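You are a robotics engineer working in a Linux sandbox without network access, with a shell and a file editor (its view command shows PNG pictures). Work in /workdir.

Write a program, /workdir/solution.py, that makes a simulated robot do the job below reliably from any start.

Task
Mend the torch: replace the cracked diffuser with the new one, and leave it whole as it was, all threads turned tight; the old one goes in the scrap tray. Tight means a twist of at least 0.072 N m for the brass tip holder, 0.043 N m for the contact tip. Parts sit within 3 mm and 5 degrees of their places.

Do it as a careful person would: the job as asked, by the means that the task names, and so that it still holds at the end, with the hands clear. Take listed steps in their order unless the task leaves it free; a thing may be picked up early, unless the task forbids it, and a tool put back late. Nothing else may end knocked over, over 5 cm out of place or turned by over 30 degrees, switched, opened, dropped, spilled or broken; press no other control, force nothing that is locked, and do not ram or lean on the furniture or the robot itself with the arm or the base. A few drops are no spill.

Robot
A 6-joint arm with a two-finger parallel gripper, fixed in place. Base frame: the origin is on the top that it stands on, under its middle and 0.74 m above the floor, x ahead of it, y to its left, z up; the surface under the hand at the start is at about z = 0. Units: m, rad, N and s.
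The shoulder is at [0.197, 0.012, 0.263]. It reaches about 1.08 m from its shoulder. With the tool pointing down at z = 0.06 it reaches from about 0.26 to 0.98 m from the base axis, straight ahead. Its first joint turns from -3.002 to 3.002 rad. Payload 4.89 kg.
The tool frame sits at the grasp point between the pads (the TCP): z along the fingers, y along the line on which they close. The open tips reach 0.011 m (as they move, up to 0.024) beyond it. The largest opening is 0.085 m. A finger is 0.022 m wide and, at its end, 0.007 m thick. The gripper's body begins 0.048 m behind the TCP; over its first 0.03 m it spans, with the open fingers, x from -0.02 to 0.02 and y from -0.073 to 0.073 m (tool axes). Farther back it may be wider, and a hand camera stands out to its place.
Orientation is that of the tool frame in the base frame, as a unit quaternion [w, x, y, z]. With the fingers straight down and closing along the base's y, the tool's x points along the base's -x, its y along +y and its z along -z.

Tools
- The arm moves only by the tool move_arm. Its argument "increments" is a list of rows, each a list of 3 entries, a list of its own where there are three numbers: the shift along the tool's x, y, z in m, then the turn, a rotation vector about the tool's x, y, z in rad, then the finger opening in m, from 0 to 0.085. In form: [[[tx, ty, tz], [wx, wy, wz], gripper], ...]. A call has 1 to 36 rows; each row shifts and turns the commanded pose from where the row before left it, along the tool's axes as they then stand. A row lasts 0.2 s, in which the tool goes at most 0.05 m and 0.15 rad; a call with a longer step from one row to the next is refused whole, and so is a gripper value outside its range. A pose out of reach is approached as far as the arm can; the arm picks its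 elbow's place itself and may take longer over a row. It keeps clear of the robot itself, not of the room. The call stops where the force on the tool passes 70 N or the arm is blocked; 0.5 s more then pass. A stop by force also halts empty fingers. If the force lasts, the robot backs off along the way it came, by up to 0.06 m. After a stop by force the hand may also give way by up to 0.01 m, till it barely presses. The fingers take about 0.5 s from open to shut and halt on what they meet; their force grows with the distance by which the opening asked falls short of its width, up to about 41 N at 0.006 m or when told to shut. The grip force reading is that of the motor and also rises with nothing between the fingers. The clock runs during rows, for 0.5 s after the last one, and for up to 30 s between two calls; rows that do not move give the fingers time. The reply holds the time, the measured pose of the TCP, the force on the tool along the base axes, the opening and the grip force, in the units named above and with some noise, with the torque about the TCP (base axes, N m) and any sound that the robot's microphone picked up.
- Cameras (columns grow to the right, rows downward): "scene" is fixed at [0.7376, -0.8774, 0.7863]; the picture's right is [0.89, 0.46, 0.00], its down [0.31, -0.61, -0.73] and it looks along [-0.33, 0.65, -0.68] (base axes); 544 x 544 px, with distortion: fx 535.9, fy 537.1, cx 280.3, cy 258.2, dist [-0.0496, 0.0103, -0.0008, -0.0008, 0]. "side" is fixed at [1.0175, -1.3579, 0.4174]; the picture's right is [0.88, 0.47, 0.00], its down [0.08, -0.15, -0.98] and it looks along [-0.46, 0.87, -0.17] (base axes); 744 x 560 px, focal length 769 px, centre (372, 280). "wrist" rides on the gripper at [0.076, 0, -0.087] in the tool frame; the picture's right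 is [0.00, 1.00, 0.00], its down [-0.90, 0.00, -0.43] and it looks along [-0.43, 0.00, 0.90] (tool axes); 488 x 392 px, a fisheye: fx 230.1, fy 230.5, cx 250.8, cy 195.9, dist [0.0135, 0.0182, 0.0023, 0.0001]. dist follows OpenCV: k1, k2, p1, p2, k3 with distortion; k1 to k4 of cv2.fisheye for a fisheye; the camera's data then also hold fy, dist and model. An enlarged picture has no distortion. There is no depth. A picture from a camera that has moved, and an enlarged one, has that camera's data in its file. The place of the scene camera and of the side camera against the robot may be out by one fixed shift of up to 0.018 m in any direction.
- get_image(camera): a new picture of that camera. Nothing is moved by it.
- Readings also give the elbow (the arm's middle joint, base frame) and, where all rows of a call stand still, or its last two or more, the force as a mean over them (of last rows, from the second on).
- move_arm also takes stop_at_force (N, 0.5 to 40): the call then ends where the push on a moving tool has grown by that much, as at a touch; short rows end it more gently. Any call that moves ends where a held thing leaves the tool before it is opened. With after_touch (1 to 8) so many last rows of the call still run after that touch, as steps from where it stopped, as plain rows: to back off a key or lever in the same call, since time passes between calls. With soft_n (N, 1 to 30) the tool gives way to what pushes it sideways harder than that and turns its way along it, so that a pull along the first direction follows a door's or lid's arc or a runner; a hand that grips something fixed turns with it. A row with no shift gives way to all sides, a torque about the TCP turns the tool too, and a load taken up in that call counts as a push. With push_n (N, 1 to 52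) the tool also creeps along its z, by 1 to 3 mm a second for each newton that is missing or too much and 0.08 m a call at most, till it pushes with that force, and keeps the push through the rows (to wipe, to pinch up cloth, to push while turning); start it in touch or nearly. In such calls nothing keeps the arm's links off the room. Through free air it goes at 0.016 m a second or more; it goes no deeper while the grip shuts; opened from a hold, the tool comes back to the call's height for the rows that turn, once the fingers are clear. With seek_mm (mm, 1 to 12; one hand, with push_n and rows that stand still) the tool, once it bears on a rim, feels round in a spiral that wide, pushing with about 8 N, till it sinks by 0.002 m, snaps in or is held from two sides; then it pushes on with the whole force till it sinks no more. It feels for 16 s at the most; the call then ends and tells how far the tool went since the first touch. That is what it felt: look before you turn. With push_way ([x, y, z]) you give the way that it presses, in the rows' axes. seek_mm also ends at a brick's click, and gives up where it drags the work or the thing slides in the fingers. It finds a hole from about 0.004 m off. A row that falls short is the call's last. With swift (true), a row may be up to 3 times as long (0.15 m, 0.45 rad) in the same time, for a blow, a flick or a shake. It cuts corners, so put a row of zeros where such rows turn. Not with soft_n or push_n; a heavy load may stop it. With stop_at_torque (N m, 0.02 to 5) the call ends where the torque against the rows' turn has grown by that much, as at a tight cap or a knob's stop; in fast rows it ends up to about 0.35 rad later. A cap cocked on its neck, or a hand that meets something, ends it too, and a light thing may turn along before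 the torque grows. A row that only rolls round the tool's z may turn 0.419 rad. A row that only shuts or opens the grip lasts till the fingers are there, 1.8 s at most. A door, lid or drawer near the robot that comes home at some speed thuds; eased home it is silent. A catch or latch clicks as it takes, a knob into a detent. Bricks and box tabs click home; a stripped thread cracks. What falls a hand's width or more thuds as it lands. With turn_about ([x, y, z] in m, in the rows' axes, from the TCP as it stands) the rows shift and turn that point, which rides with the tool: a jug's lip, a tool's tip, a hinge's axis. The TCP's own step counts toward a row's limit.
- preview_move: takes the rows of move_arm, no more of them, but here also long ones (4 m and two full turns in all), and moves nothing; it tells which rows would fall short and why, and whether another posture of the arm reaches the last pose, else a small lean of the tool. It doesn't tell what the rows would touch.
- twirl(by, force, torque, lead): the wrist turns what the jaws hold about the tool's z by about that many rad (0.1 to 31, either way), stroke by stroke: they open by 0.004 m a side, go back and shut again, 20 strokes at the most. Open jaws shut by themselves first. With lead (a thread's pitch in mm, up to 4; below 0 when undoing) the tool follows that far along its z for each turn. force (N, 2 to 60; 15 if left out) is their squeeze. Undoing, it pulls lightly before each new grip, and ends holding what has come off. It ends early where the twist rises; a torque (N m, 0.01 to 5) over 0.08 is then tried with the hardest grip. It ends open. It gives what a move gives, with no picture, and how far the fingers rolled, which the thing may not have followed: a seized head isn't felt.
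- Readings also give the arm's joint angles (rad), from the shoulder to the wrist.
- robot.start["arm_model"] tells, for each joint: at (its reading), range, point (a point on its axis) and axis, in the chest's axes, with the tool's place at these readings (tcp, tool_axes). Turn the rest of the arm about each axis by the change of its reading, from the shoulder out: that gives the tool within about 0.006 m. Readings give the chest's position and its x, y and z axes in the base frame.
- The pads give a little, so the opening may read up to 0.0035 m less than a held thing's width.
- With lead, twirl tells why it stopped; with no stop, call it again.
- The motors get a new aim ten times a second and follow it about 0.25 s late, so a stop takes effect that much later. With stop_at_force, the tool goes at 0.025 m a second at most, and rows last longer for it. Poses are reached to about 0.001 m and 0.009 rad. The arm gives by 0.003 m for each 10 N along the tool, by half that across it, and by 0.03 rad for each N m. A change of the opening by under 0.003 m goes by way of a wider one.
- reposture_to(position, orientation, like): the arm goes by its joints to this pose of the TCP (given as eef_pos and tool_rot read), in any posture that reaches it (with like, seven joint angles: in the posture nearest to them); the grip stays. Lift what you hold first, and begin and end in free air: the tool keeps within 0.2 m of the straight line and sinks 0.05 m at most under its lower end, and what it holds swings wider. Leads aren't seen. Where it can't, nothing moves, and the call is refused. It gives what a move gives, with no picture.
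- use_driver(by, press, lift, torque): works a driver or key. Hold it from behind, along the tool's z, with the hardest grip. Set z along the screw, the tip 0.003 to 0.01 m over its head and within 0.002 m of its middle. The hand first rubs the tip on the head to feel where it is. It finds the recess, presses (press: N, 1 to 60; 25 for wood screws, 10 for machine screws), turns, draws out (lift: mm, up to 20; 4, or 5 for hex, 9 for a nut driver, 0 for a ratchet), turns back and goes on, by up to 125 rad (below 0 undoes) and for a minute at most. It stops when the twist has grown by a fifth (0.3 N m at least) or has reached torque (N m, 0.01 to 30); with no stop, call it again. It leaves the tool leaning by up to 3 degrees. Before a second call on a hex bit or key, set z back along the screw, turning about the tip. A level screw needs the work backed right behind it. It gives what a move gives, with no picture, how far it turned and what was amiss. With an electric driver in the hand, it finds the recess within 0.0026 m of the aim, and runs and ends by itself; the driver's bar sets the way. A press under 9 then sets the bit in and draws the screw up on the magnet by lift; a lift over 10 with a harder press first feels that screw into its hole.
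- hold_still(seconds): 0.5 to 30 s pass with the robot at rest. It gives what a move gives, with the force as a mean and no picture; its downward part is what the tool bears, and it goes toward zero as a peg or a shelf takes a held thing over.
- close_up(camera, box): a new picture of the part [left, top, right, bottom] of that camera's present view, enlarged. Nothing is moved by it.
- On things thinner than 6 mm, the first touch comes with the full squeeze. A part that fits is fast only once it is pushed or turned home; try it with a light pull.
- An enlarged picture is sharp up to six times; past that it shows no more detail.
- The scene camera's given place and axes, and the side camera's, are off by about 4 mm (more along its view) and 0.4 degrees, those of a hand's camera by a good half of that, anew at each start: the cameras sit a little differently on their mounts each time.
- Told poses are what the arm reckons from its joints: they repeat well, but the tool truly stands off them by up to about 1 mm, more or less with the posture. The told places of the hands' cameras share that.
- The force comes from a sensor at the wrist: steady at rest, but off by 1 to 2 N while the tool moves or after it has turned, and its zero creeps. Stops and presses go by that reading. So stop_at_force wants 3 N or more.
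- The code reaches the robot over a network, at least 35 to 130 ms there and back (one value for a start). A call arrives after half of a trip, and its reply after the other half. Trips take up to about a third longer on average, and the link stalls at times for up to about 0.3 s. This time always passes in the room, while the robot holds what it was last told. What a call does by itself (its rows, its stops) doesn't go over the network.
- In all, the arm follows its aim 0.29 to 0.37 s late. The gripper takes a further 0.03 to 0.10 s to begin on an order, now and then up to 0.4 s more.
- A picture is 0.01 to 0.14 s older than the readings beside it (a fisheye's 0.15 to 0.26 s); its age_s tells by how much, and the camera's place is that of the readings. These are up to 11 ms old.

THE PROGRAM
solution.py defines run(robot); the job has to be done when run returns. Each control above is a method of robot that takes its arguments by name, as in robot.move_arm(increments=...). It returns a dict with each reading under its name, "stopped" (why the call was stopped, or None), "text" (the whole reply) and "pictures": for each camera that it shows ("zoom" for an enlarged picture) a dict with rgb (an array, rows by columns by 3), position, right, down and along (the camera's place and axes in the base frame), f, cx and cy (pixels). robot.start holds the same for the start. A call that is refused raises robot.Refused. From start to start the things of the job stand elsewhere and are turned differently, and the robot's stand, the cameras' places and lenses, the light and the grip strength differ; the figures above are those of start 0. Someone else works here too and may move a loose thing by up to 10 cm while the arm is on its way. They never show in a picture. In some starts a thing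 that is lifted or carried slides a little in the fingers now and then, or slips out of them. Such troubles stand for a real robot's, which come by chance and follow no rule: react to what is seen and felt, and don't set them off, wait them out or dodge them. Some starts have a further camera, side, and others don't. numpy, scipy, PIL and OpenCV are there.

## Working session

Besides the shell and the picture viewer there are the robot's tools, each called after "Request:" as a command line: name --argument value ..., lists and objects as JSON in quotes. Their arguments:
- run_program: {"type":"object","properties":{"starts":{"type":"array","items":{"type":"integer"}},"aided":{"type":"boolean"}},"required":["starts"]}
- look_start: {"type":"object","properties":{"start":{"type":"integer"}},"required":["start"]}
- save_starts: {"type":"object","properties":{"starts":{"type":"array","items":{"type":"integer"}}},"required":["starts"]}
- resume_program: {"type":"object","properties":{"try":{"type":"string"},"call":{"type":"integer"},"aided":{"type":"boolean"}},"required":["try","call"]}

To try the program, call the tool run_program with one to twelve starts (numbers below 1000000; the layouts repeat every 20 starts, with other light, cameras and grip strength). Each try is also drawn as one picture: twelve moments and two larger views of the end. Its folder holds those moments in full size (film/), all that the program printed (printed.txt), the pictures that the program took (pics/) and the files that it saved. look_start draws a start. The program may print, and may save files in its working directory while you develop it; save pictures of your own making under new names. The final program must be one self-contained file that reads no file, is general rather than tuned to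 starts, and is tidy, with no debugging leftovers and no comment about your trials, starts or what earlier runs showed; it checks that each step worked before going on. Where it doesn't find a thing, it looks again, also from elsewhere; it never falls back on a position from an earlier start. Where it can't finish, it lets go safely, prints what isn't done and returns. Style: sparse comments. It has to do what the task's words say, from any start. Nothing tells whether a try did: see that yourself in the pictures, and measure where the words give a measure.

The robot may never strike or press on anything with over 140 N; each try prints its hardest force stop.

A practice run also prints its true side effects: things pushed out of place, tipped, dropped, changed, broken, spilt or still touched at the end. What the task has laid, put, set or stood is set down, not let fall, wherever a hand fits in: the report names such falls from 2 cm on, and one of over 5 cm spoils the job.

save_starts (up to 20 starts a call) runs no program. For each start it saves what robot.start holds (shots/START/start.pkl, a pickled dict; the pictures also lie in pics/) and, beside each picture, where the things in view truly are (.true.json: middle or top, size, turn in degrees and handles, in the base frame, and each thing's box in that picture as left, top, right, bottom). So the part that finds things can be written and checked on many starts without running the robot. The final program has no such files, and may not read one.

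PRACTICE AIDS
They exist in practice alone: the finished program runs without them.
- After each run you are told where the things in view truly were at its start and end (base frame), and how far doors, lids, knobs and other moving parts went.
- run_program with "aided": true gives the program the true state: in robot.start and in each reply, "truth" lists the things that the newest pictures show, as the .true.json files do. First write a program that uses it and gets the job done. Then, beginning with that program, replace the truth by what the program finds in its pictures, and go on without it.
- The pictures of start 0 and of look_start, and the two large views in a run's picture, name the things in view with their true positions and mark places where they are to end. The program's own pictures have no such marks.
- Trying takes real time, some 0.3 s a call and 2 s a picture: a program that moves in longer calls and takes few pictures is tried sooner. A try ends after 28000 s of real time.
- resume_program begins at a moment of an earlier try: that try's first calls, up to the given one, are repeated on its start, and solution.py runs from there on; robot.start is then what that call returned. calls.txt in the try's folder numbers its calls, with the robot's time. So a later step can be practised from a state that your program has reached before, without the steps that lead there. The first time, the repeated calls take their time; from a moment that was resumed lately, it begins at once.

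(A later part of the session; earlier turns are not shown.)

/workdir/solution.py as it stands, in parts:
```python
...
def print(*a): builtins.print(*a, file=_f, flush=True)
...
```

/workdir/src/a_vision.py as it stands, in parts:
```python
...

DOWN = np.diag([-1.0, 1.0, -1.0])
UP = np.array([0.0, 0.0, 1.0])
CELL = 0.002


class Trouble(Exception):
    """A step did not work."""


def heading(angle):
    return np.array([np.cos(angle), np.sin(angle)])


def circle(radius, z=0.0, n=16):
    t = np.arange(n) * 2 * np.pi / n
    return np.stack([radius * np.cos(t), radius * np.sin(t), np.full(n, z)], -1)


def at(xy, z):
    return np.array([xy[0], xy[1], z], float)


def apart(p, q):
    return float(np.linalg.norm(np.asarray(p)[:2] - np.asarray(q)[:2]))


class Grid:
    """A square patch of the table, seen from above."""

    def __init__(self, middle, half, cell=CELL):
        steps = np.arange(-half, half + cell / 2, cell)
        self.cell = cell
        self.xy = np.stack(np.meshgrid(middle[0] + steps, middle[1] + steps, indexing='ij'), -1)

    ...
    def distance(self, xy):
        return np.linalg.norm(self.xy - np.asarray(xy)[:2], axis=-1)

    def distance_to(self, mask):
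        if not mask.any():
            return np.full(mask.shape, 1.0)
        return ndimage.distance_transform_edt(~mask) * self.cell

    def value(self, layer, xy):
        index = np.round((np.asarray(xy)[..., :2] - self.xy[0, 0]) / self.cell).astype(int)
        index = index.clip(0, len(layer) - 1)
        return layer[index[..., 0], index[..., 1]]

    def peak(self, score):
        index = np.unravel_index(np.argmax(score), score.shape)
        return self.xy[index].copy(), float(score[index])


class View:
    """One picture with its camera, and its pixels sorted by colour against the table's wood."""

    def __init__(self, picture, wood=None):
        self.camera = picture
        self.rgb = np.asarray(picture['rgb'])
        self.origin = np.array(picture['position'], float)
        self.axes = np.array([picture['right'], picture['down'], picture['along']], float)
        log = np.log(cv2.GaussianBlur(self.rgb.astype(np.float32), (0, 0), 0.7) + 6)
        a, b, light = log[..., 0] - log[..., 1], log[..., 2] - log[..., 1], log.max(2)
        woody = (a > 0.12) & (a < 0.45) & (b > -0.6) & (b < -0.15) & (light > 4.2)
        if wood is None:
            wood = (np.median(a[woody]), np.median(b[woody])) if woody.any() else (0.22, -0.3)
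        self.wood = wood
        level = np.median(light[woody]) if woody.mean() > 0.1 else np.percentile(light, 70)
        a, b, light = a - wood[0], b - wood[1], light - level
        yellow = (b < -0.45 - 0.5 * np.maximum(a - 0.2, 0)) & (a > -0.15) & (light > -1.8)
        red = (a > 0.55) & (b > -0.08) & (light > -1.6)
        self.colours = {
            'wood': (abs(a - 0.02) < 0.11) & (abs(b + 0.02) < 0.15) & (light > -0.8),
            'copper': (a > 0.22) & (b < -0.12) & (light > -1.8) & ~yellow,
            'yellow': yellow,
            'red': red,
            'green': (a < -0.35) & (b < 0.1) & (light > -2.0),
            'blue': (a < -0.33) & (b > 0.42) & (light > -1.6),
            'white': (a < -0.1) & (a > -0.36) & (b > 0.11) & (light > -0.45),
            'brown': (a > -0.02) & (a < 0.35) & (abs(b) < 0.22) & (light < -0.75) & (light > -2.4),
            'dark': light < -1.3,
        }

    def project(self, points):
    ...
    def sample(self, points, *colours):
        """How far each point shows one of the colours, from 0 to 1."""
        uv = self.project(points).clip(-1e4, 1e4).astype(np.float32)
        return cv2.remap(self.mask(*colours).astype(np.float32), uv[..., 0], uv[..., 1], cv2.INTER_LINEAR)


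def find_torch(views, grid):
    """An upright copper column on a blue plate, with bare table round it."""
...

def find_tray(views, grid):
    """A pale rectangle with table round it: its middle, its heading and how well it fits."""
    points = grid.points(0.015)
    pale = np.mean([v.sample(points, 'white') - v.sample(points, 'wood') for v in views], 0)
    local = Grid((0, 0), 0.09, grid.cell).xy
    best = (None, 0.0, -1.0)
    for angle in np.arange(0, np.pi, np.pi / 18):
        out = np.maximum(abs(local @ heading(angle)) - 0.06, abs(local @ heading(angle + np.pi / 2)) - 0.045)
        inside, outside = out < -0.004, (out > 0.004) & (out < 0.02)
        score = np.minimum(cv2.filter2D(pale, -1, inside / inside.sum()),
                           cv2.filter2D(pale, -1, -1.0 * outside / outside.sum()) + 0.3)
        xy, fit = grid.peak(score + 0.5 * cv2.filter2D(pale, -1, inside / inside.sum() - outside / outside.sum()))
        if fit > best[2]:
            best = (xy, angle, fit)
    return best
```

```bash
cd /workdir; python3 - <<'E'
s=open('src/a_vision.py').read()
s=s.replace("""            'brown':""","""            'pale': (a < -0.045) & (a > -0.36) & (b > 0.06) & (light > -1.2),
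            'brown':""")
s=s.replace('''def heading(angle):''','''@dataclass(frozen=True)
class Part:
    name: str
    colours: tuple
    outline: tuple  # (height over the foot, radius)
    seat: float  # height of the foot on the torch
    hold: float  # height of the TCP over the foot in a grip
    widths: tuple  # least and greatest opening in a good grip

    @property
    def height(self):
        return self.outline[-1][0]

    @property
    def radius(self):
        return self.outline[0][1]


NOZZLE = Part('nozzle', ('copper',), ((0, 0.014), (0.076, 0.014), (0.092, 0.0107)), 0.089, 0.071, (0.0245, 0.030))
GUARD = Part('spatter guard', ('red',), ((0, 0.011), (0.026, 0.011)), 0.133, 0.030, (0.019, 0.0235))
HOLDER = Part('tip holder', ('yellow', 'copper'), ((0, 0.0087), (0.012, 0.0087), (0.022, 0.0067), (0.038, 0.005), (0.047, 0.0031)),
              0.133, 0.0255, (0.0145, 0.0195))
RING = Part('insulator ring', ('green',), ((0, 0.01), (0.008, 0.01)), 0.125, 0.0255, (0.0175, 0.0215))
OLD = Part('cracked diffuser', ('brown',), ((0, 0.01), (0.02, 0.01)), 0.105, 0.029, (0.017, 0.0225))
NEW = Part('new diffuser', ('pale',), ((0, 0.01), (0.02, 0.01)), 0.105, 0.029, (0.017, 0.0215))


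@dataclass
class Sighting:
    xy: np.ndarray  # the part's middle
    way: float | None  # heading from foot to top where it lies, None where it stands
    misfit: float


def heading(angle):''')
s+='''

def find_mouth(view, near):
    """The middle of the nozzle's top: a bright tip in a dark gap in a bright rim."""
    grid = Grid(near, 0.03, 0.0002)
    uv = view.project(grid.points(NOZZLE.seat + NOZZLE.height)).astype(np.float32)
    light = np.sqrt(view.rgb[..., 0].astype(np.float32) / 255)
    light = cv2.remap(light, uv[..., 0], uv[..., 1], cv2.INTER_LINEAR, borderMode=cv2.BORDER_REPLICATE)
    r = Grid((0, 0), 0.011, grid.cell).distance((0, 0))
    tip, gap, rim = (cv2.filter2D(light, -1, zone / zone.sum())
                     for zone in (r < 0.003, (r > 0.0034) & (r < 0.0086), (r > 0.009) & (r < 0.0106)))
    return grid.peak(np.minimum(tip, rim) + 0.5 * (tip + rim) - 2 * gap)


def cast(points, origin, z):
    """Where the points appear on the level z, seen from origin."""
    rays = points - origin
    return (origin + rays * ((z - origin[2]) / rays[:, 2:]))[:, :2]


def body(part, xy, way):
    points = np.vstack([circle(r, z, 20) for z, r in part.outline])
    if way is None:
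        return points + at(xy, 0)
    along = points[:, 2:] - part.height / 2
    return (at(xy, part.radius) + along * at(heading(way), 0)
            + points[:, :1] * at(heading(way + np.pi / 2), 0) + points[:, 1:2] * UP)


def find_part(view, part, grid, barred=None):
    """Fits the part's outline, standing and lying, to each patch of its colours; best fit first."""
    level = part.radius
    mask = view.sample(grid.points(level), *part.colours) > 0.5
    if barred is not None:
        mask &= ~barred
    gap = 2 * int(0.0015 / grid.cell) + 1
    speck = 2 * int(0.0005 / grid.cell) + 1
    mask = cv2.morphologyEx(mask.astype(np.uint8), cv2.MORPH_OPEN, np.ones((speck, speck)))
    mask = cv2.morphologyEx(mask, cv2.MORPH_CLOSE, np.ones((gap, gap)))
    count, labels, stats, _ = cv2.connectedComponentsWithStats(mask)
    sides = circle(1, n=32)[:, :2].T
    found = []
    for label in range(1, count):
        area = stats[label, cv2.CC_STAT_AREA] * grid.cell**2
        if not 6e-5 < area < 12 * part.radius * (part.height + part.radius):
            continue
        patch = grid.xy[labels == label]
        reach = (patch @ sides).max(0) + grid.cell / 2

        def misfit(x):
            shape = body(part, x[:2], x[2] if len(x) > 2 else None)
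            return ((cast(shape, view.origin, level) @ sides).max(0) - reach) * 1000

        middle = patch.mean(0)
        guesses = [middle] + [np.append(middle, way) for way in np.arange(0, 2 * np.pi, np.pi / 3)]
        fits = [optimize.least_squares(misfit, x, x_scale=[0.001, 0.001, 0.1][:len(x)], max_nfev=12) for x in guesses]
        errors = [np.std(f.fun) + 0.5 * abs(np.mean(f.fun)) for f in fits]
        best = int(np.argmin(errors))
        x = fits[best].x
        found.append(Sighting(x[:2], x[2] if best else None, errors[best]))
        found[-1].errors = (errors[0], min(errors[1:]))
    return sorted(found, key=lambda s: s.misfit)
'''
open('src/a_vision.py','w').write(s)
E
cat > /tmp/t2.py <<'E'
import pickle,glob,json,time
exec(open('src/a_vision.py').read())
np.set_printoptions(precision=2,suppress=True,linewidth=200)
N={'copper nozzle':NOZZLE,'spatter guard':GUARD,'brass tip holder':HOLDER,'insulator ring':RING,'cracked diffuser':OLD,'diffuser':NEW}
for f in sorted(glob.glob('runs/01[67]_*/log.pkl')):
    L=pickle.load(open(f,'rb')); 
    wood=View(L[0]['pic']).wood; c=np.array(L[0]['truth']['copper nozzle']['centre'][:2])
    m=[find_mouth(View(e['pic'],wood),c+[.005,.004]) for e in L if e['tag']=='cal']
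    print(f[5:16],'mouth',[round(x[1],2) for x in m],'hi',((m[0][0]+m[3][0])/2-c)*1000,'lo',((m[1][0]+m[2][0])/2-c)*1000,'bias',L[1]['R'].T[:2,:2]@(m[0][0]-m[3][0])*500,L[1]['R'].T[:2,:2]@(m[1][0]-m[2][0])*500)
    bias=L[1]['R'].T@at((m[0][0]-m[3][0])/2,0)
    o=[]
    for e in L:
        if e['tag'].startswith(('hover','high')):
            n=e['tag'].split(':')[1]; t=e['truth'].get(n)
            if not t or t['tilt']>5 or apart(t['centre'],e['p'])>0.01: continue
            v=View(e['pic'],wood); v.origin-=e['R']@bias
            S=find_part(v,N[n],Grid(e['p'],0.07,0.0004))
            o.append('%s %s'%(n[:4], '%.1f(%.1f/%.1f)'%(apart(S[0].xy,t['centre'])*1000,*S[0].errors) if S else None))
    print('   ',' '.join(o))
E
time python3 /tmp/t2.py
```

```text
016_start1/ mouth [0.93, 0.88, 1.05, 1.05] hi [-0.1 -0. ] lo [-0.1  0.2] bias [1.68 0.91] [2.94 1.  ]
    copp 1.2(1.4/10.0) spat 1.0(0.6/1.9) bras 1.7(1.2/6.1) insu 0.6(0.4/1.0) crac 1.0(0.5/1.3) insu 0.9(0.4/1.0) bras 1.3(0.8/5.6) spat 1.1(0.7/1.9) copp 1.7(1.6/10.2) diff 1.9(0.3/1.9)
017_start11 mouth [1.05, 0.95, 1.25, 1.2] hi [-0.5 -0.3] lo [-0.2 -0.4] bias [ 0.44 -1.92] [-0.23 -2.15]
    copp 0.8(0.5/8.5) spat 0.3(0.2/1.5) bras 0.8(0.5/4.6) insu 1.0(0.2/1.2) crac 3.2(0.2/0.9) insu 1.0(0.2/1.2) bras 0.6(0.4/4.6) spat 0.6(0.1/1.5) copp 0.6(0.5/8.4) diff 0.9(0.1/1.7)
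017_start14 mouth [0.93, 0.87, 1.11, 1.07] hi [-0.9 -0.2] lo [-0.9 -0.1] bias [-0.04 -0.5 ] [ 0.91 -0.49]
    copp 1.7(1.0/9.3) spat 1.5(0.5/1.8) bras 1.5(0.5/5.2) insu 1.3(0.3/1.0) crac 1.3(0.3/1.2) insu 1.3(0.3/0.9) bras 1.6(0.5/5.2) spat 1.2(0.5/1.8) copp 1.4(0.9/9.2) diff 1.2(0.3/1.9)
017_start16 mouth [1.04, 0.97, 1.22, 1.17] hi [ 0.3 -1.6] lo [ 0.4 -1.8] bias [-2.43 -0.84] [-2.45 -0.62]
    copp 1.6(0.4/8.0) spat 1.7(0.3/1.5) bras 1.4(0.3/4.6) insu 1.7(0.2/0.9) crac 4.7(0.1/0.9) insu 1.4(0.2/0.9) bras 1.2(0.2/4.6) spat 1.2(0.3/1.5) copp 1.6(0.3/7.9) diff 1.6(0.2/1.7)
017_start17 mouth [0.96, 0.89, 1.14, 1.1] hi [-0.5  1. ] lo [-0.7  0.7] bias [0.04 1.22] [1.42 1.29]
    copp 1.2(1.1/9.5) spat 1.9(0.5/1.8) bras 0.9(0.5/5.3) insu 1.1(0.3/1.0) crac 0.3(0.4/1.2) insu 1.1(0.3/1.0) bras 0.9(0.5/5.3) spat 2.0(0.6/1.9) copp 1.0(1.0/9.4) diff 1.2(0.3/1.9)
017_start2/ mouth [0.99, 0.94, 1.16, 1.14] hi [ 0.7 -0.8] lo [ 0.8 -0.8] bias [-1.98  0.54] [-1.35  0.42]
    copp 0.5(0.5/8.6) spat 0.8(0.4/1.6) bras 1.5(0.3/4.9) insu 1.4(0.2/1.0) crac 3.0(0.2/1.1) insu 1.2(0.2/1.0) bras 1.4(0.3/4.9) spat 0.9(0.4/1.6) copp 0.7(0.5/8.3) diff 2.0(0.3/1.8)
017_start3/ mouth [0.95, 0.9, 1.19, 1.19] hi [-0.   0.3] lo [-0.3 -0. ] bias [0.44 0.5 ] [0.57 0.45]
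    spat 0.4(0.2/1.5) bras 0.8(0.3/5.1) insu 0.1(0.1/1.2) crac 1.7(0.1/0.9) insu 0.3(0.1/1.2) bras 0.8(0.3/5.1) spat 0.3(0.2/1.5) diff 0.3(0.3/1.9)
017_start5/ mouth [0.86, 0.81, 1.05, 1.03] hi [-0.8 -0. ] lo [-0.8 -0.1] bias [ 4.74 -0.01] [ 5.77 -0.26]
    copp 1.5(0.9/10.1) spat 1.7(0.6/2.0) bras 0.8(0.4/5.5) insu 0.8(0.4/1.0) crac 1.2(0.4/1.3) insu 0.9(0.4/1.0) bras 1.1(0.5/5.6) spat 1.7(0.6/1.9) copp 1.6(0.9/10.0) diff 0.5(0.3/1.9)
017_start6/ mouth [1.02, 0.99, 1.23, 1.2] hi [-0.6  0.2] lo [-0.5  0.2] bias [2.61 0.01] [2.42 0.13]
    copp 0.6(0.7/8.9) spat 0.8(0.3/1.6) bras 0.5(0.3/5.1) insu 0.6(0.2/1.1) crac 2.1(0.1/1.0) bras 0.4(0.3/5.0) spat 0.8(0.3/1.6) copp 0.3(0.6/9.0) diff 0.8(0.2/1.8)
017_start8/ mouth [1.07, 1.03, 1.22, 1.19] hi [1.  0.1] lo [0.8 0.3] bias [-1.31 -0.14] [-1.3   0.06]
    copp 0.4(0.7/8.5) spat 0.5(0.3/1.6) bras 1.2(0.4/4.9) insu 0.8(0.2/1.0) crac 3.4(0.2/1.0) insu 0.8(0.2/1.0) bras 1.0(0.4/5.0) spat 0.5(0.3/1.6) copp 0.7(0.8/8.6) diff 0.5(0.1/2.0)
real	0m7.411s
user	0m8.589s
sys	0m0.383s
```

```bash
cd /workdir; cat > /tmp/t3.py <<'E'
import pickle,glob,json,time
exec(open('src/a_vision.py').read())
np.set_printoptions(precision=3,suppress=True,linewidth=200)
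for s in range(0,20,2):
    st=pickle.load(open(f'shots/{s}/start.pkl','rb')); q=st['joint angles']; p=np.array(st['eef_pos']); r=np.hypot(*p[:2])
    print(s,p,st['tool_rot'],np.array(q),'d %.3f'%(r*np.sin(np.arctan2(p[1],p[0])-q[0])),st['arm_model']['joints'][-1]['range'] if 'joints' in st['arm_model'] else st['arm_model'].keys())
ims=[]
for f in sorted(glob.glob('runs/01[67]_*/log.pkl')):
    L=pickle.load(open(f,'rb')); T={}
    for e in L:
        if e['tag']=='survey': T.update(e['truth'])
    c=np.array(T['copper nozzle']['centre'][:2])
    V=[View(e['pic']) for e in L if e['tag']=='survey']
    g=Grid(c,0.45,0.003)
    bare=np.max([v.sample(g.points(0),'wood') for v in V],0)>0.5
    im=np.dstack([bare*120]*3).astype(np.uint8)
    big=ndimage.binary_opening(~bare,Grid((0,0),0.06,g.cell).distance((0,0))<0.06,border_value=1)
    big=cv2.morphologyEx((~bare).astype(np.uint8),cv2.MORPH_OPEN,(Grid((0,0),0.06,g.cell).distance((0,0))<0.06).astype(np.uint8))>0
    im[big]=(200,0,0)
    xy,an,fit=find_tray(V,g); t=find_torch(V,Grid(c+.03,0.1))
    o=[]
    for v in V:
        S=find_part(v,NEW,Grid(c,0.4,0.001))
        o.append(' '.join('%.0f(%.1f)'%(apart(s.xy,T['diffuser']['centre'])*1000,s.misfit) for s in S[:5]))
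    print(f[5:16],'torch %.0f %.2f tray %.0f %.2f'%(apart(t[0],c)*1000,t[1],apart(xy,T['scrap']['top'])*1000,fit),o)
    ims.append(im)
cv2.imwrite('/tmp/t.png',np.vstack([np.hstack(ims[:5]),np.hstack(ims[5:])])[...,::-1])
E
time python3 /tmp/t3.py; grep -n "stop_at_torque" dev/e*.py | cut -c1-220
```

```text
0 [ 0.239 -0.51   0.382] [0.0, 0.0, 1.0, 0.0] [-1.485  0.086  0.     1.644  1.73   1.571 -1.484] d 0.194 dict_keys(['at', 'range', 'point', 'axis', 'slides', 'tcp', 'tool_axes'])
2 [ 0.608 -0.08   0.434] [0.001, 0.0, 1.0, 0.0] [-0.389  0.108  0.     1.487  1.595  1.571 -0.389] d 0.157 dict_keys(['at', 'range', 'point', 'axis', 'slides', 'tcp', 'tool_axes'])
4 [ 0.384 -0.42   0.427] [0.0, 0.0, 1.0, 0.0] [-1.169  0.049  0.     1.569  1.62   1.571 -1.171] d 0.189 dict_keys(['at', 'range', 'point', 'axis', 'slides', 'tcp', 'tool_axes'])
6 [ 0.133 -0.429  0.373] [0.0, 0.0, 1.0, 0.0] [-1.716 -0.173  0.     1.915  1.744  1.571 -1.716] d 0.193 dict_keys(['at', 'range', 'point', 'axis', 'slides', 'tcp', 'tool_axes'])
8 [ 0.492 -0.264  0.459] [0.0, 0.0, 1.0, 0.0] [-0.817 -0.007  0.     1.546  1.538  1.571 -0.817] d 0.178 dict_keys(['at', 'range', 'point', 'axis', 'slides', 'tcp', 'tool_axes'])
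10 [ 0.311 -0.299  0.394] [0.0, 0.0, 1.0, -0.001] [-1.222 -0.295  0.     1.953  1.66   1.573 -1.222] d 0.190 dict_keys(['at', 'range', 'point', 'axis', 'slides', 'tcp', 'tool_axes'])
12 [ 0.351 -0.305  0.379] [0.0, 0.0, 1.0, 0.0] [-1.131 -0.209  0.     1.927  1.717  1.571 -1.131] d 0.188 dict_keys(['at', 'range', 'point', 'axis', 'slides', 'tcp', 'tool_axes'])
14 [ 0.432 -0.184  0.37 ] [0.0, 0.0, 1.0, 0.0] [-0.787 -0.222  0.     1.962  1.74   1.573 -0.787] d 0.176 dict_keys(['at', 'range', 'point', 'axis', 'slides', 'tcp', 'tool_axes'])
16 [ 0.539 -0.021  0.388] [0.001, 0.001, 1.0, 0.0] [-0.326 -0.065  0.     1.782  1.719  1.571 -0.325] d 0.153 dict_keys(['at', 'range', 'point', 'axis', 'slides', 'tcp', 'tool_axes'])
18 [ 0.488 -0.249  0.411] [0.0, -0.001, 1.0, 0.001] [-0.801 -0.031  0.     1.691  1.658  1.571 -0.803] d 0.177 dict_keys(['at', 'range', 'point', 'axis', 'slides', 'tcp', 'tool_axes'])
016_start1/ torch 2 0.56 tray 2 1.97 ['1(1.0) 366(3.7) 251(4.3) 361(5.4) 326(6.8)', '2(1.2) 164(5.1) 385(6.3) 434(13.1) 282(27.0)']
017_start11 torch 4 0.59 tray 3 1.85 ['5(2.1) 370(3.8) 441(3.8) 234(4.5) 305(4.6)', '2(1.9) 192(3.7) 467(4.1) 440(4.2) 244(4.8)']
017_start14 torch 2 0.78 tray 1 1.93 ['3(1.3) 270(4.1) 287(4.2) 433(4.5) 467(4.9)', '4(0.9) 434(5.5) 477(16.8) 411(22.7) 289(27.5)']
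017_start16 torch 6 0.63 tray 4 1.93 ['7(1.9) 358(4.3) 260(4.3) 320(4.4) 413(4.9)', '2(1.5) 592(3.5) 522(5.1) 553(5.1) 490(5.1)']
017_start17 torch 2 0.71 tray 1 1.99 ['3(1.1) 267(3.2) 281(3.9) 320(4.0) 465(4.2)', '2(1.0) 306(19.3) 450(20.0) 94(27.4)']
017_start2/ torch 2 0.66 tray 3 1.98 ['4(1.2) 306(4.1) 289(4.1) 240(4.2) 340(4.4)', '3(1.1) 128(4.3) 389(6.1) 483(6.9) 352(15.8)']
017_start3/ torch 2 0.60 tray 4 1.95 ['3(1.6) 450(3.4) 419(3.7) 446(4.3) 274(4.6)', '1(1.6) 570(4.3) 424(6.2) 599(20.1) 457(27.0)']
017_start5/ torch 6 0.48 tray 0 1.94 ['5(1.3) 347(3.0) 319(3.8) 308(4.0) 335(4.3)', '4(1.2) 329(3.1) 302(3.2) 338(4.9) 423(5.0)']
017_start6/ torch 3 0.60 tray 4 1.93 ['4(1.3) 265(3.2) 238(4.0) 288(4.9) 181(5.3)', '4(1.4) 262(6.3) 293(18.1) 399(20.2) 130(27.8)']
017_start8/ torch 6 0.62 tray 7 1.92 ['6(1.1) 334(2.2) 365(3.0) 388(3.9) 329(4.0)', '1(1.2) 559(4.5) 359(5.6) 407(6.0) 573(6.1)']
dev/e6.py:26:            a.go(yaw=a.cyaw - S/5, stop_at_torque=0.1); out.append((round(a.yaw,2), a.r['eef_pos'][2], a.r['force'][2], a.r['torque'][2], extra(a.r)))
real	0m11.762s
user	0m11.276s
sys	0m0.535s
```

View /tmp/t.png

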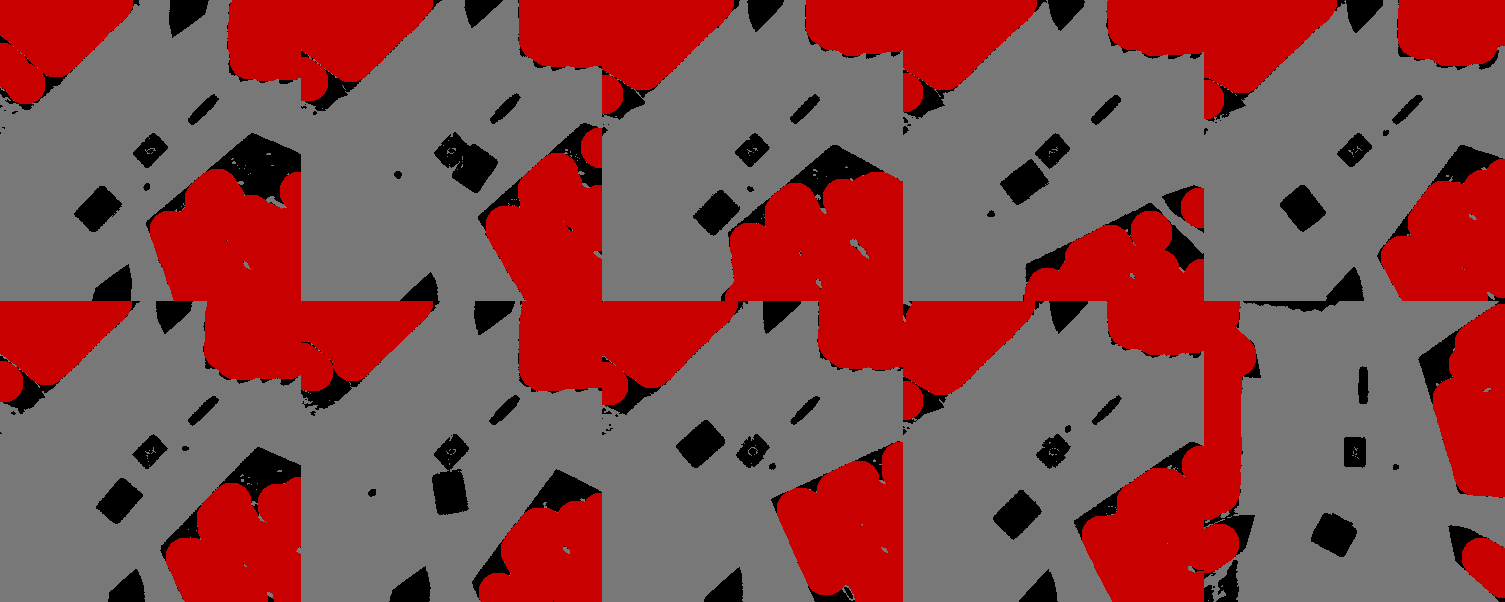

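```bash
cd /workdir; python3 - <<'E'
import pickle,numpy as np
np.set_printoptions(precision=3,suppress=True,linewidth=200)
for s in (0,2):
    st=pickle.load(open(f'shots/{s}/start.pkl','rb'))
    for k,v in st['arm_model'].items(): print(k,np.array(v).tolist())
    print(st['eef_pos'],st['chest position'],list(st))
E
sed -n 10,45p dev/e6.py | cut -c1-200; sed -n 1,60p runs/017_start3/calls.txt | head -5
```

```text
at [-1.4844, 0.08587, 0.0, 1.64462, 1.73032, 1.57027, -1.48405]
range [[-2.96706, 2.96706], [-1.65806, 1.95477], [0.0, 0.0], [0.03491, 2.86234], [-1.15192, 4.76475], [-2.96706, 2.96706], [-3.05433, 3.05433]]
point [[0.06, 0.0, 0.0], [0.1975, 0.0119, 0.0], [0.1975, 0.0119, 0.0], [0.0701, -0.0357, 0.4235], [0.1035, -0.4213, 0.3612], [0.23, -0.4103, 0.3612], [0.2387, -0.5099, 0.2611]]
axis [[0.0, 0.0, 1.0], [0.9963, 0.0863, 0.0], [0.0, 0.0, 0.0], [0.9963, 0.0863, 0.0], [-0.9963, -0.0863, 0.0], [-0.0863, 0.9963, 0.0002], [0.0006, 0.0003, -1.0]]
slides [False, False, False, False, False, False, False]
tcp [0.2388, -0.5099, 0.1191]
tool_axes [[-1.0, 0.0004, -0.0006], [0.0004, 1.0, 0.0003], [0.0006, 0.0003, -1.0]]
[0.2389, -0.5099, 0.3821] [0.0001, 0.0, 0.263] ['stopped', 'text', 'time_s', 'eef_pos', 'tool_rot', 'force', 'torque', 'width', 'grasp_force', 'joint angles', 'elbow', 'chest position', 'chest axes', 'pictures', 'arm_model']
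at [-0.38886, 0.10751, 0.0, 1.4865, 1.59506, 1.57045, -0.38903]
range [[-2.96706, 2.96706], [-1.65806, 1.95477], [0.0, 0.0], [0.03491, 2.86234], [-1.15192, 4.76475], [-2.96706, 2.96706], [-3.05433, 3.05433]]
point [[0.06, 0.0, 0.0], [0.1123, 0.1277, 0.0], [0.1123, 0.1277, 0.0], [0.1049, -0.0108, 0.4226], [0.4675, -0.1594, 0.4135], [0.5156, -0.0419, 0.4135], [0.6083, -0.0798, 0.3136]]
axis [[0.0, 0.0, 1.0], [0.3791, 0.9254, 0.0], [0.0, 0.0, 0.0], [0.3791, 0.9254, 0.0], [-0.3791, -0.9254, 0.0], [-0.9254, 0.3791, -0.0009], [0.001, 0.0, -1.0]]
slides [False, False, False, False, False, False, False]
tcp [0.6084, -0.0798, 0.1715]
tool_axes [[-1.0, -0.0002, -0.001], [-0.0002, 1.0, 0.0], [0.001, 0.0, -1.0]]
[0.6084, -0.0797, 0.4344] [-0.0, -0.0, 0.2628] ['stopped', 'text', 'time_s', 'eef_pos', 'tool_rot', 'force', 'torque', 'width', 'grasp_force', 'joint angles', 'elbow', 'chest position', 'chest axes', 'pictures', 'arm_model']
    a.go(yaw=0.785)
    a.z(0.175, still=2); a.show('over'); a.z(0.125, stop_at_force=5); a.show('on'); a.grip(0.032); a.z(0.2)
    fetch((0.34, -0.43), 0.0257, 0.035, 0.19)
    a.z(0.173, still=2); a.show('over'); a.z(0.145, stop_at_force=5); a.show('on'); a.grip(0.032); a.z(0.2)
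    show_parts(a, names)
    fetch((0.42, -0.42), 0.0257, 0.03, 0.19)
    S = 5*np.pi/3
    y1 = 0.785 + np.pi/3
    a.go(yaw=y1)
    a.z(0.173, still=2); a.show('over'); a.z(0.155, stop_at_force=5); a.show('on')
    show_parts(a, names[:1])
    z = a.cp[2]
    for k in range(6):
        a.z(z - 0.0015)
        out = []
        for j in range(5):
            a.go(yaw=a.cyaw - S/5, stop_at_torque=0.1); out.append((round(a.yaw,2), a.r['eef_pos'][2], a.r['force'][2], a.r['torque'][2], extra(a.r)))
            if a.r['stopped']: break
        print(out)
        show_parts(a, names[:1])
        if a.r['stopped']: break
        z = a.p[2]
        a.z(z+0.004, stop_at_force=5); a.show('pull')
        a.z(z); a.grip(0.026); a.go(yaw=y1); a.grip(0); a.show('grip')
    a.show('end')
    a.zoom('side', [x,y,0.14], 0.035)
1 0.9 s move_arm
2 3.3 s move_arm
3 3.4 s get_image
4 4.9 s move_arm
5 5.1 s close_up
```

```bash
cd /workdir; python3 - <<'E'
s=open('src/a_vision.py').read()
s=s.replace("        found[-1].errors = (errors[0], min(errors[1:]))\n","")
old=s[s.index("@dataclass(frozen=True)"):s.index("@dataclass\nclass Sighting")]
new='''class Slipped(Trouble):
    """The held part is gone."""


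@dataclass(frozen=True)
class Part:
    name: str
    colours: tuple
    outline: tuple  # (height over the foot, radius)
    seat: float  # height of the foot on the torch
    post: float  # top of what it is lifted over
    hold: float  # height of the TCP over the foot in a grip
    widths: tuple  # least and greatest opening in a good grip

    @property
    def height(self):
        return self.outline[-1][0]

    @property
    def radius(self):
        return self.outline[0][1]

    @property
    def opening(self):
        return 2 * self.radius + 0.02


NOZZLE = Part('nozzle', ('copper',), ((0, 0.014), (0.076, 0.014), (0.092, 0.0107)), 0.089, 0.18, 0.071, (0.0245, 0.03))
GUARD = Part('spatter guard', ('red',), ((0, 0.011), (0.026, 0.011)), 0.133, 0.18, 0.03, (0.0192, 0.0235))
HOLDER = Part('tip holder', ('yellow', 'copper'), ((0, 0.0087), (0.012, 0.0087), (0.038, 0.005), (0.047, 0.0031)),
              0.133, 0.143, 0.0255, (0.0145, 0.0192))
RING = Part('insulator ring', ('green',), ((0, 0.01), (0.008, 0.01)), 0.125, 0.143, 0.0255, (0.0175, 0.0215))
OLD = Part('cracked diffuser', ('brown',), ((0, 0.01), (0.02, 0.01)), 0.105, 0.143, 0.029, (0.017, 0.0225))
NEW = Part('new diffuser', ('pale',), ((0, 0.01), (0.02, 0.01)), 0.105, 0.143, 0.029, (0.017, 0.0215))
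TORCH_TOP = NOZZLE.seat + NOZZLE.height


'''
s=s.replace(old,new).replace("grid.points(NOZZLE.seat + NOZZLE.height)","grid.points(TORCH_TOP)")
s=s.replace('''DOWN = np.diag([-1.0, 1.0, -1.0])
UP = np.array([0.0, 0.0, 1.0])
CELL = 0.002
''','''UP = np.array([0.0, 0.0, 1.0])
FINGERTIP = 0.024
PITCH = 0.00125
THREAD = 0.005
SNAP = 0.01
SURVEY_Z = 0.38
''').replace("def __init__(self, middle, half, cell=CELL)","def __init__(self, middle, half, cell)")
s=s.replace('''        if not mask.any():
            return np.full(mask.shape, 1.0)
        return ndimage.distance_transform_edt(~mask) * self.cell
''','''        """Signed distance to the cells of the mask."""
        if not mask.any():
            return np.full(mask.shape, 1.0)
        return (ndimage.distance_transform_edt(~mask) - ndimage.distance_transform_edt(mask)) * self.cell
''')
s=s.replace("def __init__(self, picture, wood=None):","def __init__(self, picture, wood=None, shift=0.0):").replace("self.origin = np.array(picture['position'], float)","self.origin = np.array(picture['position'], float) + shift")
s=s.replace("""        out = np.maximum(abs(local @ heading(angle)) - 0.06, abs(local @ heading(angle + np.pi / 2)) - 0.045)
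""","""        out = beyond_tray(local, angle)
""").replace('''def find_tray(views, grid):''','''def beyond_tray(offset, angle):
    return np.maximum(abs(offset @ heading(angle)) - 0.06, abs(offset @ heading(angle + np.pi / 2)) - 0.045)


def find_tray(views, grid):''')
open('src/a_vision.py','w').write(s)
E
cat > src/b_hand.py <<'E'


def frame(yaw, tilt=0.0):
    """Tool axes. Untilted, the fingers point down and the camera stands opposite the heading yaw."""
    return Rotation.from_euler('ZY', [yaw, np.pi + tilt]).as_matrix()


class Hand:
    """The arm and its gripper. Rows are steps from the pose last asked for, so that pose is kept."""

    ROLL = 2.95

    def __init__(self, robot):
        self.robot = robot
        self.load = None
        self.yaw, self.tilt = 0.0, 0.0
        self.read(robot.start)
        self.yaw = robot.start['joint angles'][0] - self.roll
        self.anchor()
        self.opening = min(self.width, 0.085)
        self.pivot = np.add(robot.start['arm_model']['point'][0], robot.start['chest position'])[:2]
        self.sideways = (self.p[:2] - self.pivot) @ heading(robot.start['joint angles'][0] + np.pi / 2)
        self.lens = self.wood = None
        self.camera_shift = np.zeros(3)

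    def read(self, reply):
        self.p = np.array(reply['eef_pos'], float)
        self.R = Rotation.from_quat(np.roll(reply['tool_rot'], -1)).as_matrix()
        self.width = reply['width']
        self.force = np.array(reply['force'], float)
        self.twist = reply['torque'][2]
        self.roll = reply['joint angles'][-1]
        self.text = reply.get('text') or ''
        return reply

    def anchor(self):
        """Counts further steps from the measured pose."""
        self.aim, self.aim_R = self.p.copy(), self.R.copy()
        self.yaw += wrap(np.arctan2(-self.R[0, 1], self.R[1, 1]) - self.yaw)

    def middle_yaw(self, xy):
        """The yaw at which the wrist stands in the middle of its range there."""
        x, y = np.asarray(xy)[:2] - self.pivot
        return np.arctan2(y, x) - np.arcsin(np.clip(self.sideways / np.hypot(x, y), -1, 1))

    def send(self, rows, **stops):
        """Runs the rows and tells whether they were stopped."""
        stopped = None
        for i in range(0, len(rows), 36):
            stopped = self.read(self.robot.move_arm(increments=rows[i:i + 36], **stops))['stopped']
            if self.load and ('left the tool' in str(stopped) or self.width < self.least):
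                part, self.load = self.load, None
                self.anchor()
                raise Slipped(f'the {part.name} slipped out')
            if stopped:
                break
        if stopped and not stops:
            self.anchor()
            raise Trouble('the arm was stopped on its way')
        return bool(stopped)

    def row(self, shift=(0, 0, 0), turn=(0, 0, 0)):
        return [[float(v) for v in shift], [float(v) for v in turn], float(self.opening)]

    def go(self, p=None, yaw=None, tilt=None, step=0.04, rest=0, **stops):
        start = self.aim
        p = start if p is None else np.asarray(p, float)
        angles = np.array([self.yaw, self.tilt])
        change = np.array([self.yaw if yaw is None else yaw, self.tilt if tilt is None else tilt]) - angles
        n = int(max(1, np.ceil(np.linalg.norm(p - start) / step), np.ceil(np.linalg.norm(change) / 0.12)))
        path = [self.aim_R] + [frame(*(angles + change * (i + 1) / n)) for i in range(n)]
        rows = [self.row(a.T @ (p - start) / n, Rotation.from_matrix(a.T @ b).as_rotvec()) for a, b in zip(path, path[1:])]
        self.aim, self.aim_R = p, path[-1]
        self.yaw, self.tilt = angles + change
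        stopped = self.send(rows + [self.row()] * rest, **stops)
        if stopped:
            way = (p - start) / max(np.linalg.norm(p - start), 1e-9)
            self.aim = start + way * ((self.p - start) @ way)
        return stopped

    def to_height(self, z, **options):
        return self.go(at(self.aim, z), **options)

    def touch(self, z, force=4):
        """Goes down to z at most; true if it met something."""
        return self.to_height(z, stop_at_force=force)

    def settle(self, p):
        """Takes out what the joints fall short by."""
        for _ in range(6):
            self.anchor()
            self.go(p, rest=1)
            if apart(self.p, p) < 0.00022 and np.linalg.norm(self.R[:, 2] - self.aim_R[:, 2]) < 0.004:
                break

    def spin(self, angle, rate=0.4, **stops):
        """Rolls on the spot, anticlockwise from above; true if it was stopped."""
        n = int(max(1, np.ceil(abs(angle) / rate)))
        self.yaw += angle
        self.aim_R = self.aim_R @ Rotation.from_rotvec([0, 0, -angle]).as_matrix()
        stopped = self.send([self.row(turn=(0, 0, -angle / n))] * n, **stops)
        if stopped:
            self.anchor()
        return stopped

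    def set_fingers(self, opening):
        self.load = None
        self.opening = opening
        self.send([self.row()])

    def grasp(self, part, widths=None):
        """Shuts the fingers; true if they hold something as wide as the part."""
        self.set_fingers(0.0)
        least, most = widths or part.widths
        if least < self.width < most:
            self.load, self.least = part, min(least, self.width - 0.004)
        return self.load is not None

    def look(self):
        picture = self.read(self.robot.get_image(camera='wrist'))['pictures']['wrist']
        self.lens = dict(picture, position=(np.array(picture['position']) - self.p) @ self.R,
                         **{k: np.array(picture[k]) @ self.R for k in ('right', 'down', 'along')})
        return View(picture, self.wood, self.R @ self.camera_shift)

    def look_closely(self, point, half):
        local = (point - self.p) @ self.R
        lens = View(self.lens)
        middle = lens.project(local)
        size = half / np.linalg.norm(local - lens.origin) * self.lens['f']
        corner = np.clip(middle - size, 0, np.array(lens.rgb.shape[1::-1]) - 2 * size)
        box = [int(v) for v in (*corner, *(corner + 2 * size))]
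        picture = self.read(self.robot.close_up(camera='wrist', box=box))['pictures']['zoom']
        return View(picture, self.wood, self.R @ self.camera_shift)
E
python3 - <<'E'
s=open('/workdir/src/a_vision.py').read()
s=s.replace('''def circle(radius''','''def wrap(angle):
    return (angle + np.pi) % (2 * np.pi) - np.pi


def circle(radius''')
open('/workdir/src/a_vision.py','w').write(s)
exec(s); exec(open('/workdir/src/b_hand.py').read())
print(frame(0).round(2), frame(0.3,0.5).round(2), (Rotation.from_euler('Z',0.3).as_matrix()@np.diag([-1,1,-1])@Rotation.from_euler('Y',0.5).as_matrix()).round(2))
E
cat > src/c_job.py <<'E'


# Outline of the hand in tool axes: fingertips, knuckles, body, camera and wrist.
HAND = np.vstack([
    [(x, y, FINGERTIP) for x in (-0.011, 0.011) for y in (-0.028, 0.028)],
    [(x, y, z) for x in (-0.02, 0, 0.02) for s in (-1, 1) for y, z in ((0.045 * s, -0.005), (0.06 * s, -0.02), (0.073 * s, -0.045))],
    [(x, y, -0.045) for x in (-0.02, 0.02) for y in (-0.04, -0.02, 0, 0.02, 0.04)],
    circle(0.042, -0.075, 12),
    [(x, y, -0.06) for x in (0.06, 0.08, 0.1) for y in (-0.025, 0, 0.025)],
    circle(0.055, -0.16, 12),
])


class Table:
    """What stands where: the torch, the tray, loose parts, and a map of all else that is not bare wood."""

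    def __init__(self):
        self.torch = self.tray = self.tray_angle = None
        self.parts = {}

    def chart(self, views):
        grid = self.grid = Grid(self.torch, 0.6, 0.003)
        taken = np.max([v.sample(grid.points(0), 'wood') for v in views], 0) < 0.5
        taken = ndimage.binary_opening(taken, border_value=1)
        known = grid.distance(self.torch) < 0.06
        if self.tray is not None:
            known |= beyond_tray(grid.xy - self.tray, self.tray_angle) < 0.015
        labels, _ = ndimage.label(taken & ~known)
        large = np.bincount(labels.ravel()) * grid.cell**2 > 0.012
        large[0] = False
        self.tall = grid.distance_to(ndimage.binary_fill_holes(large[labels]) & ~known)
        self.taken = taken
        self.unmark(*self.parts)

    def unmark(self, *parts):
        """Takes known loose parts out of the map; they are reckoned with one by one."""
        labels, _ = ndimage.label(self.taken)
        small = np.bincount(labels.ravel()) * self.grid.cell**2 < 0.0045
        for part in parts:
            near = self.grid.distance(self.parts[part].xy) < 0.012
            self.taken &= ~(np.isin(labels, labels[near]) & small[labels])
        self.low = self.grid.distance_to(self.taken)

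    def posts(self, but=None):
        """Round obstacles as (place, radius, height)."""
        posts = [(self.torch, 0.016, TORCH_TOP), (self.torch, 0.034, 0.05)]
        for part, seen in self.parts.items():
            if part is not but:
                lying = seen.way is not None
                posts.append((seen.xy, max(part.radius, lying * part.height / 2), 2 * part.radius if lying else part.height))
        return posts

    def room(self, p, yaw, tilt=0.0, but=None, low=True):
        """The least gap between the hand and anything round it."""
        points = p + HAND @ frame(yaw, tilt).T
        gaps = [self.grid.value(self.tall, points) + 0.25 * np.clip(points[:, 2] - 0.03, 0, 0.1) - 0.01]
        if low:
            gaps.append(self.grid.value(self.low, points[points[:, 2] < 0.033]) + 0.004)
        for xy, radius, height in self.posts(but):
            gaps.append(np.linalg.norm(points[points[:, 2] < height + 0.005, :2] - xy, axis=1) - radius)
        return np.concatenate(gaps).min()

    def freedom(self, part):
        """By how much each place is roomier than a turning hand needs for this part."""
        grid = self.grid
        spare = [self.low - 0.05, self.tall - 0.11, grid.distance(self.torch) - 0.135,
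                 grid.distance((0, 0)) - 0.37, 0.78 - grid.distance((0, 0))]
        for other, seen in self.parts.items():
            if other is not part:
                spare.append(grid.distance(seen.xy) - (0.125 if NOZZLE in (part, other) else 0.08))
        return np.min(spare, 0)

    def free_place(self, part, avoid=()):
        spare = np.min([self.freedom(part)] + [self.grid.distance(xy) - 0.06 for xy in avoid], 0)
        xy, _ = self.grid.peak(10 * np.minimum(spare - 0.004, 0) - self.grid.distance(self.torch))
        if self.grid.value(spare, xy) < -0.02:
            raise Trouble('there is no free place on the table')
        return xy

    def hidden(self, view, grid, level):
        """Cells where the torch or something large is seen, not a loose part."""
        foot, top = cast(np.array([at(self.torch, 0.03), at(self.torch, TORCH_TOP)]), view.origin, level)
        along = np.clip((grid.xy - foot) @ (top - foot) / max(apart(top, foot), 1e-6)**2, 0, 1)[..., None]
        near_torch = np.linalg.norm(grid.xy - foot - along * (top - foot), axis=-1) < 0.02 + 0.006 * along[..., 0]
        return near_torch | (self.grid.value(self.tall, grid.xy) < -0.02)


class Job:
    def __init__(self, robot):
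        self.robot = robot
        self.hand = Hand(robot)
        self.table = Table()
        self.rise = 0.0  # measured less nominal height of the torch
        self.offset = np.zeros(3)  # the held part's axis, in tool axes

    # Moving about

    def travel(self, xy, z, yaw=None):
        hand, table = self.hand, self.table
        hand.anchor()
        hang = hand.load.hold if hand.load else FINGERTIP
        level = max(z, hand.aim[2])
        if apart(hand.aim, xy) > 0.012:
            path = np.linspace(hand.aim[:2], np.asarray(xy)[:2], 30)
            level = max(level, TORCH_TOP + hang + 0.018)
            if table.torch is None or not hasattr(table, 'tall') or table.grid.value(table.tall, path).min() < 0.02:
                level = max(level, 0.3 + hang)
        if level > hand.aim[2] + 0.001:
            hand.to_height(level)
        yaw = hand.yaw if yaw is None else yaw
        if abs(yaw - hand.yaw) > 1.2 and level > 0.2:
            middle = hand.middle_yaw(hand.aim)
            hand.spin(np.clip(yaw, middle - hand.ROLL + 0.1, middle + hand.ROLL - 0.1) - hand.yaw)
        hand.go(at(xy, level), yaw, rest=int(level == z))
        if level > z:
            hand.to_height(z, rest=1)

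    def best_yaw(self, p, but=None, low=True, choices=None):
        """The yaw with most room at p and, of those with enough, the nearest."""
        middle = self.hand.middle_yaw(p)
        yaws = middle + wrap(np.linspace(-2.6, 2.6, 41) if choices is None else np.asarray(choices) - middle)
        return max((yaw for yaw in yaws if abs(yaw - middle) < self.hand.ROLL - 0.1),
                   key=lambda yaw: min(self.table.room(p, yaw, but=but, low=low), 0.03)
                   - 0.001 * abs(yaw - self.hand.yaw) - 0.001 * abs(yaw - middle))

    # Looking

    def overview(self, xy):
        """Two wrist pictures from high over xy, facing opposite ways."""
        hand = self.hand
        middle = hand.middle_yaw(xy)
        side = 1 if hand.yaw > middle else -1
        views = []
        for yaw in (middle + side * np.pi / 2, middle - side * np.pi / 2):
            self.travel(xy, SURVEY_Z, yaw)
            views.append(hand.look())
        return views

    def find_torch(self):
        hand, table = self.hand, self.table
        hand.set_fingers(0.05)
        workspace = Grid((0.45, 0), 0.7, 0.005)
        pictures = list(self.robot.start['pictures'].values())
        for lookout in ((0.45, -0.25), (0.45, 0.25), (0.6, 0), (0.25, -0.45), None):
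            xy, score = find_torch([View(p) for p in pictures], workspace)
            if score > 0.04 and 0.25 < np.hypot(*xy) < 0.85:
                views = self.overview(xy)
                xy, score = find_torch(views, Grid(xy, 0.12, 0.002))
                if score > 0.15 and self.find_axis(xy, views):
                    return
            if lookout:
                views = self.overview(lookout)
                pictures = [v.camera for v in views] + [self.robot.get_image(camera='scene')['pictures']['scene']]
        raise Trouble('the torch was not found')

    def find_axis(self, near, views):
        """Looks into the nozzle from opposite sides, which cancels and measures the camera's error."""
        hand, table = self.hand, self.table
        hand.wood = views[0].wood
        middle = hand.middle_yaw(near)
        side = 1 if hand.yaw > middle else -1
        found = []
        for yaw in (middle + side * np.pi / 2, middle - side * np.pi / 2):
            self.travel(near, TORCH_TOP + 0.045, yaw)
            xy, score = find_mouth(hand.look_closely(at(near, TORCH_TOP), 0.028), near)
            if score < 0.45:
                return False
            found.append(xy)
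        if apart(*found) > 0.025:
            return False
        table.torch = np.mean(found, 0)
        hand.camera_shift = at(table.torch - found[1], 0) @ hand.R
        self.take_stock(views)
        return True

    def take_stock(self, views):
        """Brings the map, the tray and the loose parts up to date."""
        table = self.table
        xy, angle, fit = find_tray(views, Grid(table.torch, 0.5, 0.003))
        if fit > 1.3:
            table.tray, table.tray_angle = xy, angle
        table.chart(views)
        for part in list(table.parts) or [NEW]:
            found = self.candidates(part, views, table.torch)
            if found and found[0].misfit < 3:
                table.parts[part] = found[0]
                table.unmark(part)

    def candidates(self, part, views, middle):
        grid = Grid(middle, 0.45, 0.0012)
        found = [seen for view in views for seen in find_part(view, part, grid, self.table.hidden(view, grid, part.radius))]
        return sorted((s for s in found if s.misfit < 2.5 + 20 * part.height + 2), key=lambda s: s.misfit)

    def inspect(self, part, seen):
        """Hovers over a sighting and looks again until the part is right under the hand; None if it is not there."""
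        hand, table = self.hand, self.table
        for _ in range(5):
            if not 0.27 < np.hypot(*seen.xy) < 0.9:
                return None
            table.parts[part] = seen
            table.unmark(part)
            if seen.way is None:
                yaw = self.best_yaw(at(seen.xy, part.hold), part)
            else:
                yaw = self.best_yaw(at(seen.xy, 0.026), part, choices=(seen.way, seen.way + np.pi))
            hand.set_fingers(part.opening)
            z = part.height + 0.045
            while z < 0.25 and table.room(at(seen.xy, z), yaw, but=part) < 0:
                z += 0.02
            self.travel(seen.xy, z, yaw)
            half = 0.035 + part.height / 3
            view = hand.look_closely(at(seen.xy, part.height / 2 if seen.way is None else part.radius), half)
            grid = Grid(seen.xy, 0.11, 0.0005)
            found = find_part(view, part, grid, table.hidden(view, grid, part.radius))
            if not found:
                break
            fresh = found[0]
            same = (fresh.way is None) == (seen.way is None) and (fresh.way is None or abs(np.sin(fresh.way - seen.way)) < 0.2)
            if same and apart(fresh.xy, seen.xy) < 0.008:
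                if fresh.misfit > 1.8 + 20 * part.height:
                    break
                table.parts[part] = fresh
                return fresh
            seen = fresh
        del table.parts[part]
        return None

    def locate(self, part, far=True):
        """Ends with the open hand over the part, wherever on the table it is."""
        table = self.table
        if part in table.parts:
            seen = self.inspect(part, table.parts[part])
            if seen:
                return seen
        self.hand.set_fingers(0.05)
        for offset in np.vstack([np.zeros(3), circle(0.2, n=4)])[:5 if far else 1, :2]:
            lookout = table.torch + offset
            if not 0.3 < np.hypot(*lookout) < 0.8:
                continue
            views = self.overview(lookout)
            if not offset.any():
                self.take_stock(views)
            tried = []
            for guess in self.candidates(part, views, lookout)[:6]:
                if all(apart(guess.xy, xy) > 0.02 for xy in tried):
                    tried.append(guess.xy)
                    seen = self.inspect(part, guess)
                    if seen:
                        return seen
        return None

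    def locate_tray(self):
        """Ends over the tray."""
        hand, table = self.hand, self.table
        for _ in range(5):
            if table.tray is not None:
                self.travel(table.tray, 0.23, self.best_yaw(at(table.tray, 0.033), hand.load, low=False))
                xy, angle, fit = find_tray([hand.look()], Grid(table.tray, 0.25, 0.003))
                moved = apart(xy, table.tray) > 0.012
                if fit > 1.1:
                    table.tray, table.tray_angle = xy, angle
                    if moved:
                        continue
                    return
            self.take_stock(self.overview(table.torch))
        raise Trouble('the scrap tray was not found')

    # Parts on the table

    def set_down(self, part, xy, floor=0.0):
        """Stands the held part at xy and lets go; false, still holding it, if something is in the way."""
        hand = self.hand
        z = floor + part.hold
        self.travel(xy, z + 0.04, self.best_yaw(at(xy, z), part, low=not floor))
        touched = hand.touch(z - 0.008, 3)
        if touched and hand.p[2] > z + 0.011:
            hand.to_height(z + 0.04)
            return False
        hand.set_fingers(2 * part.radius + 0.012)
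        self.table.parts[part] = Sighting(np.array(xy), None, 0.0)
        hand.to_height(floor + part.height + 0.045)
        return True

    def park(self, part):
        refused = []
        for _ in range(4):
            refused.append(self.table.free_place(part, refused))
            if self.set_down(part, refused[-1]):
                return
        raise Trouble(f'the {part.name} could not be set down')

    def scrap(self, part):
        for _ in range(3):
            self.locate_tray()
            if self.set_down(part, self.table.tray, 0.004):
                return
        raise Trouble(f'the {part.name} could not be set down in the tray')

    def fetch(self, part):
        """Ends with the part upright and centred in the fingers."""
        hand, table = self.hand, self.table
        moved = False
        for _ in range(8):
            seen = self.locate(part)
            if seen is None:
                raise Trouble(f'the {part.name} was not found')
            if seen.way is not None:
                self.stand_up(part, seen)
                continue
            z = part.hold + 0.004 * (beyond_tray(seen.xy - table.tray, table.tray_angle) < 0)
            hand.anchor()
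            hand.go(at(seen.xy, hand.aim[2]))
            blocked = hand.touch(z) and hand.p[2] > z + 0.003
            if blocked or not hand.grasp(part):
                hand.set_fingers(part.opening)
                hand.to_height(part.height + 0.045)
                continue
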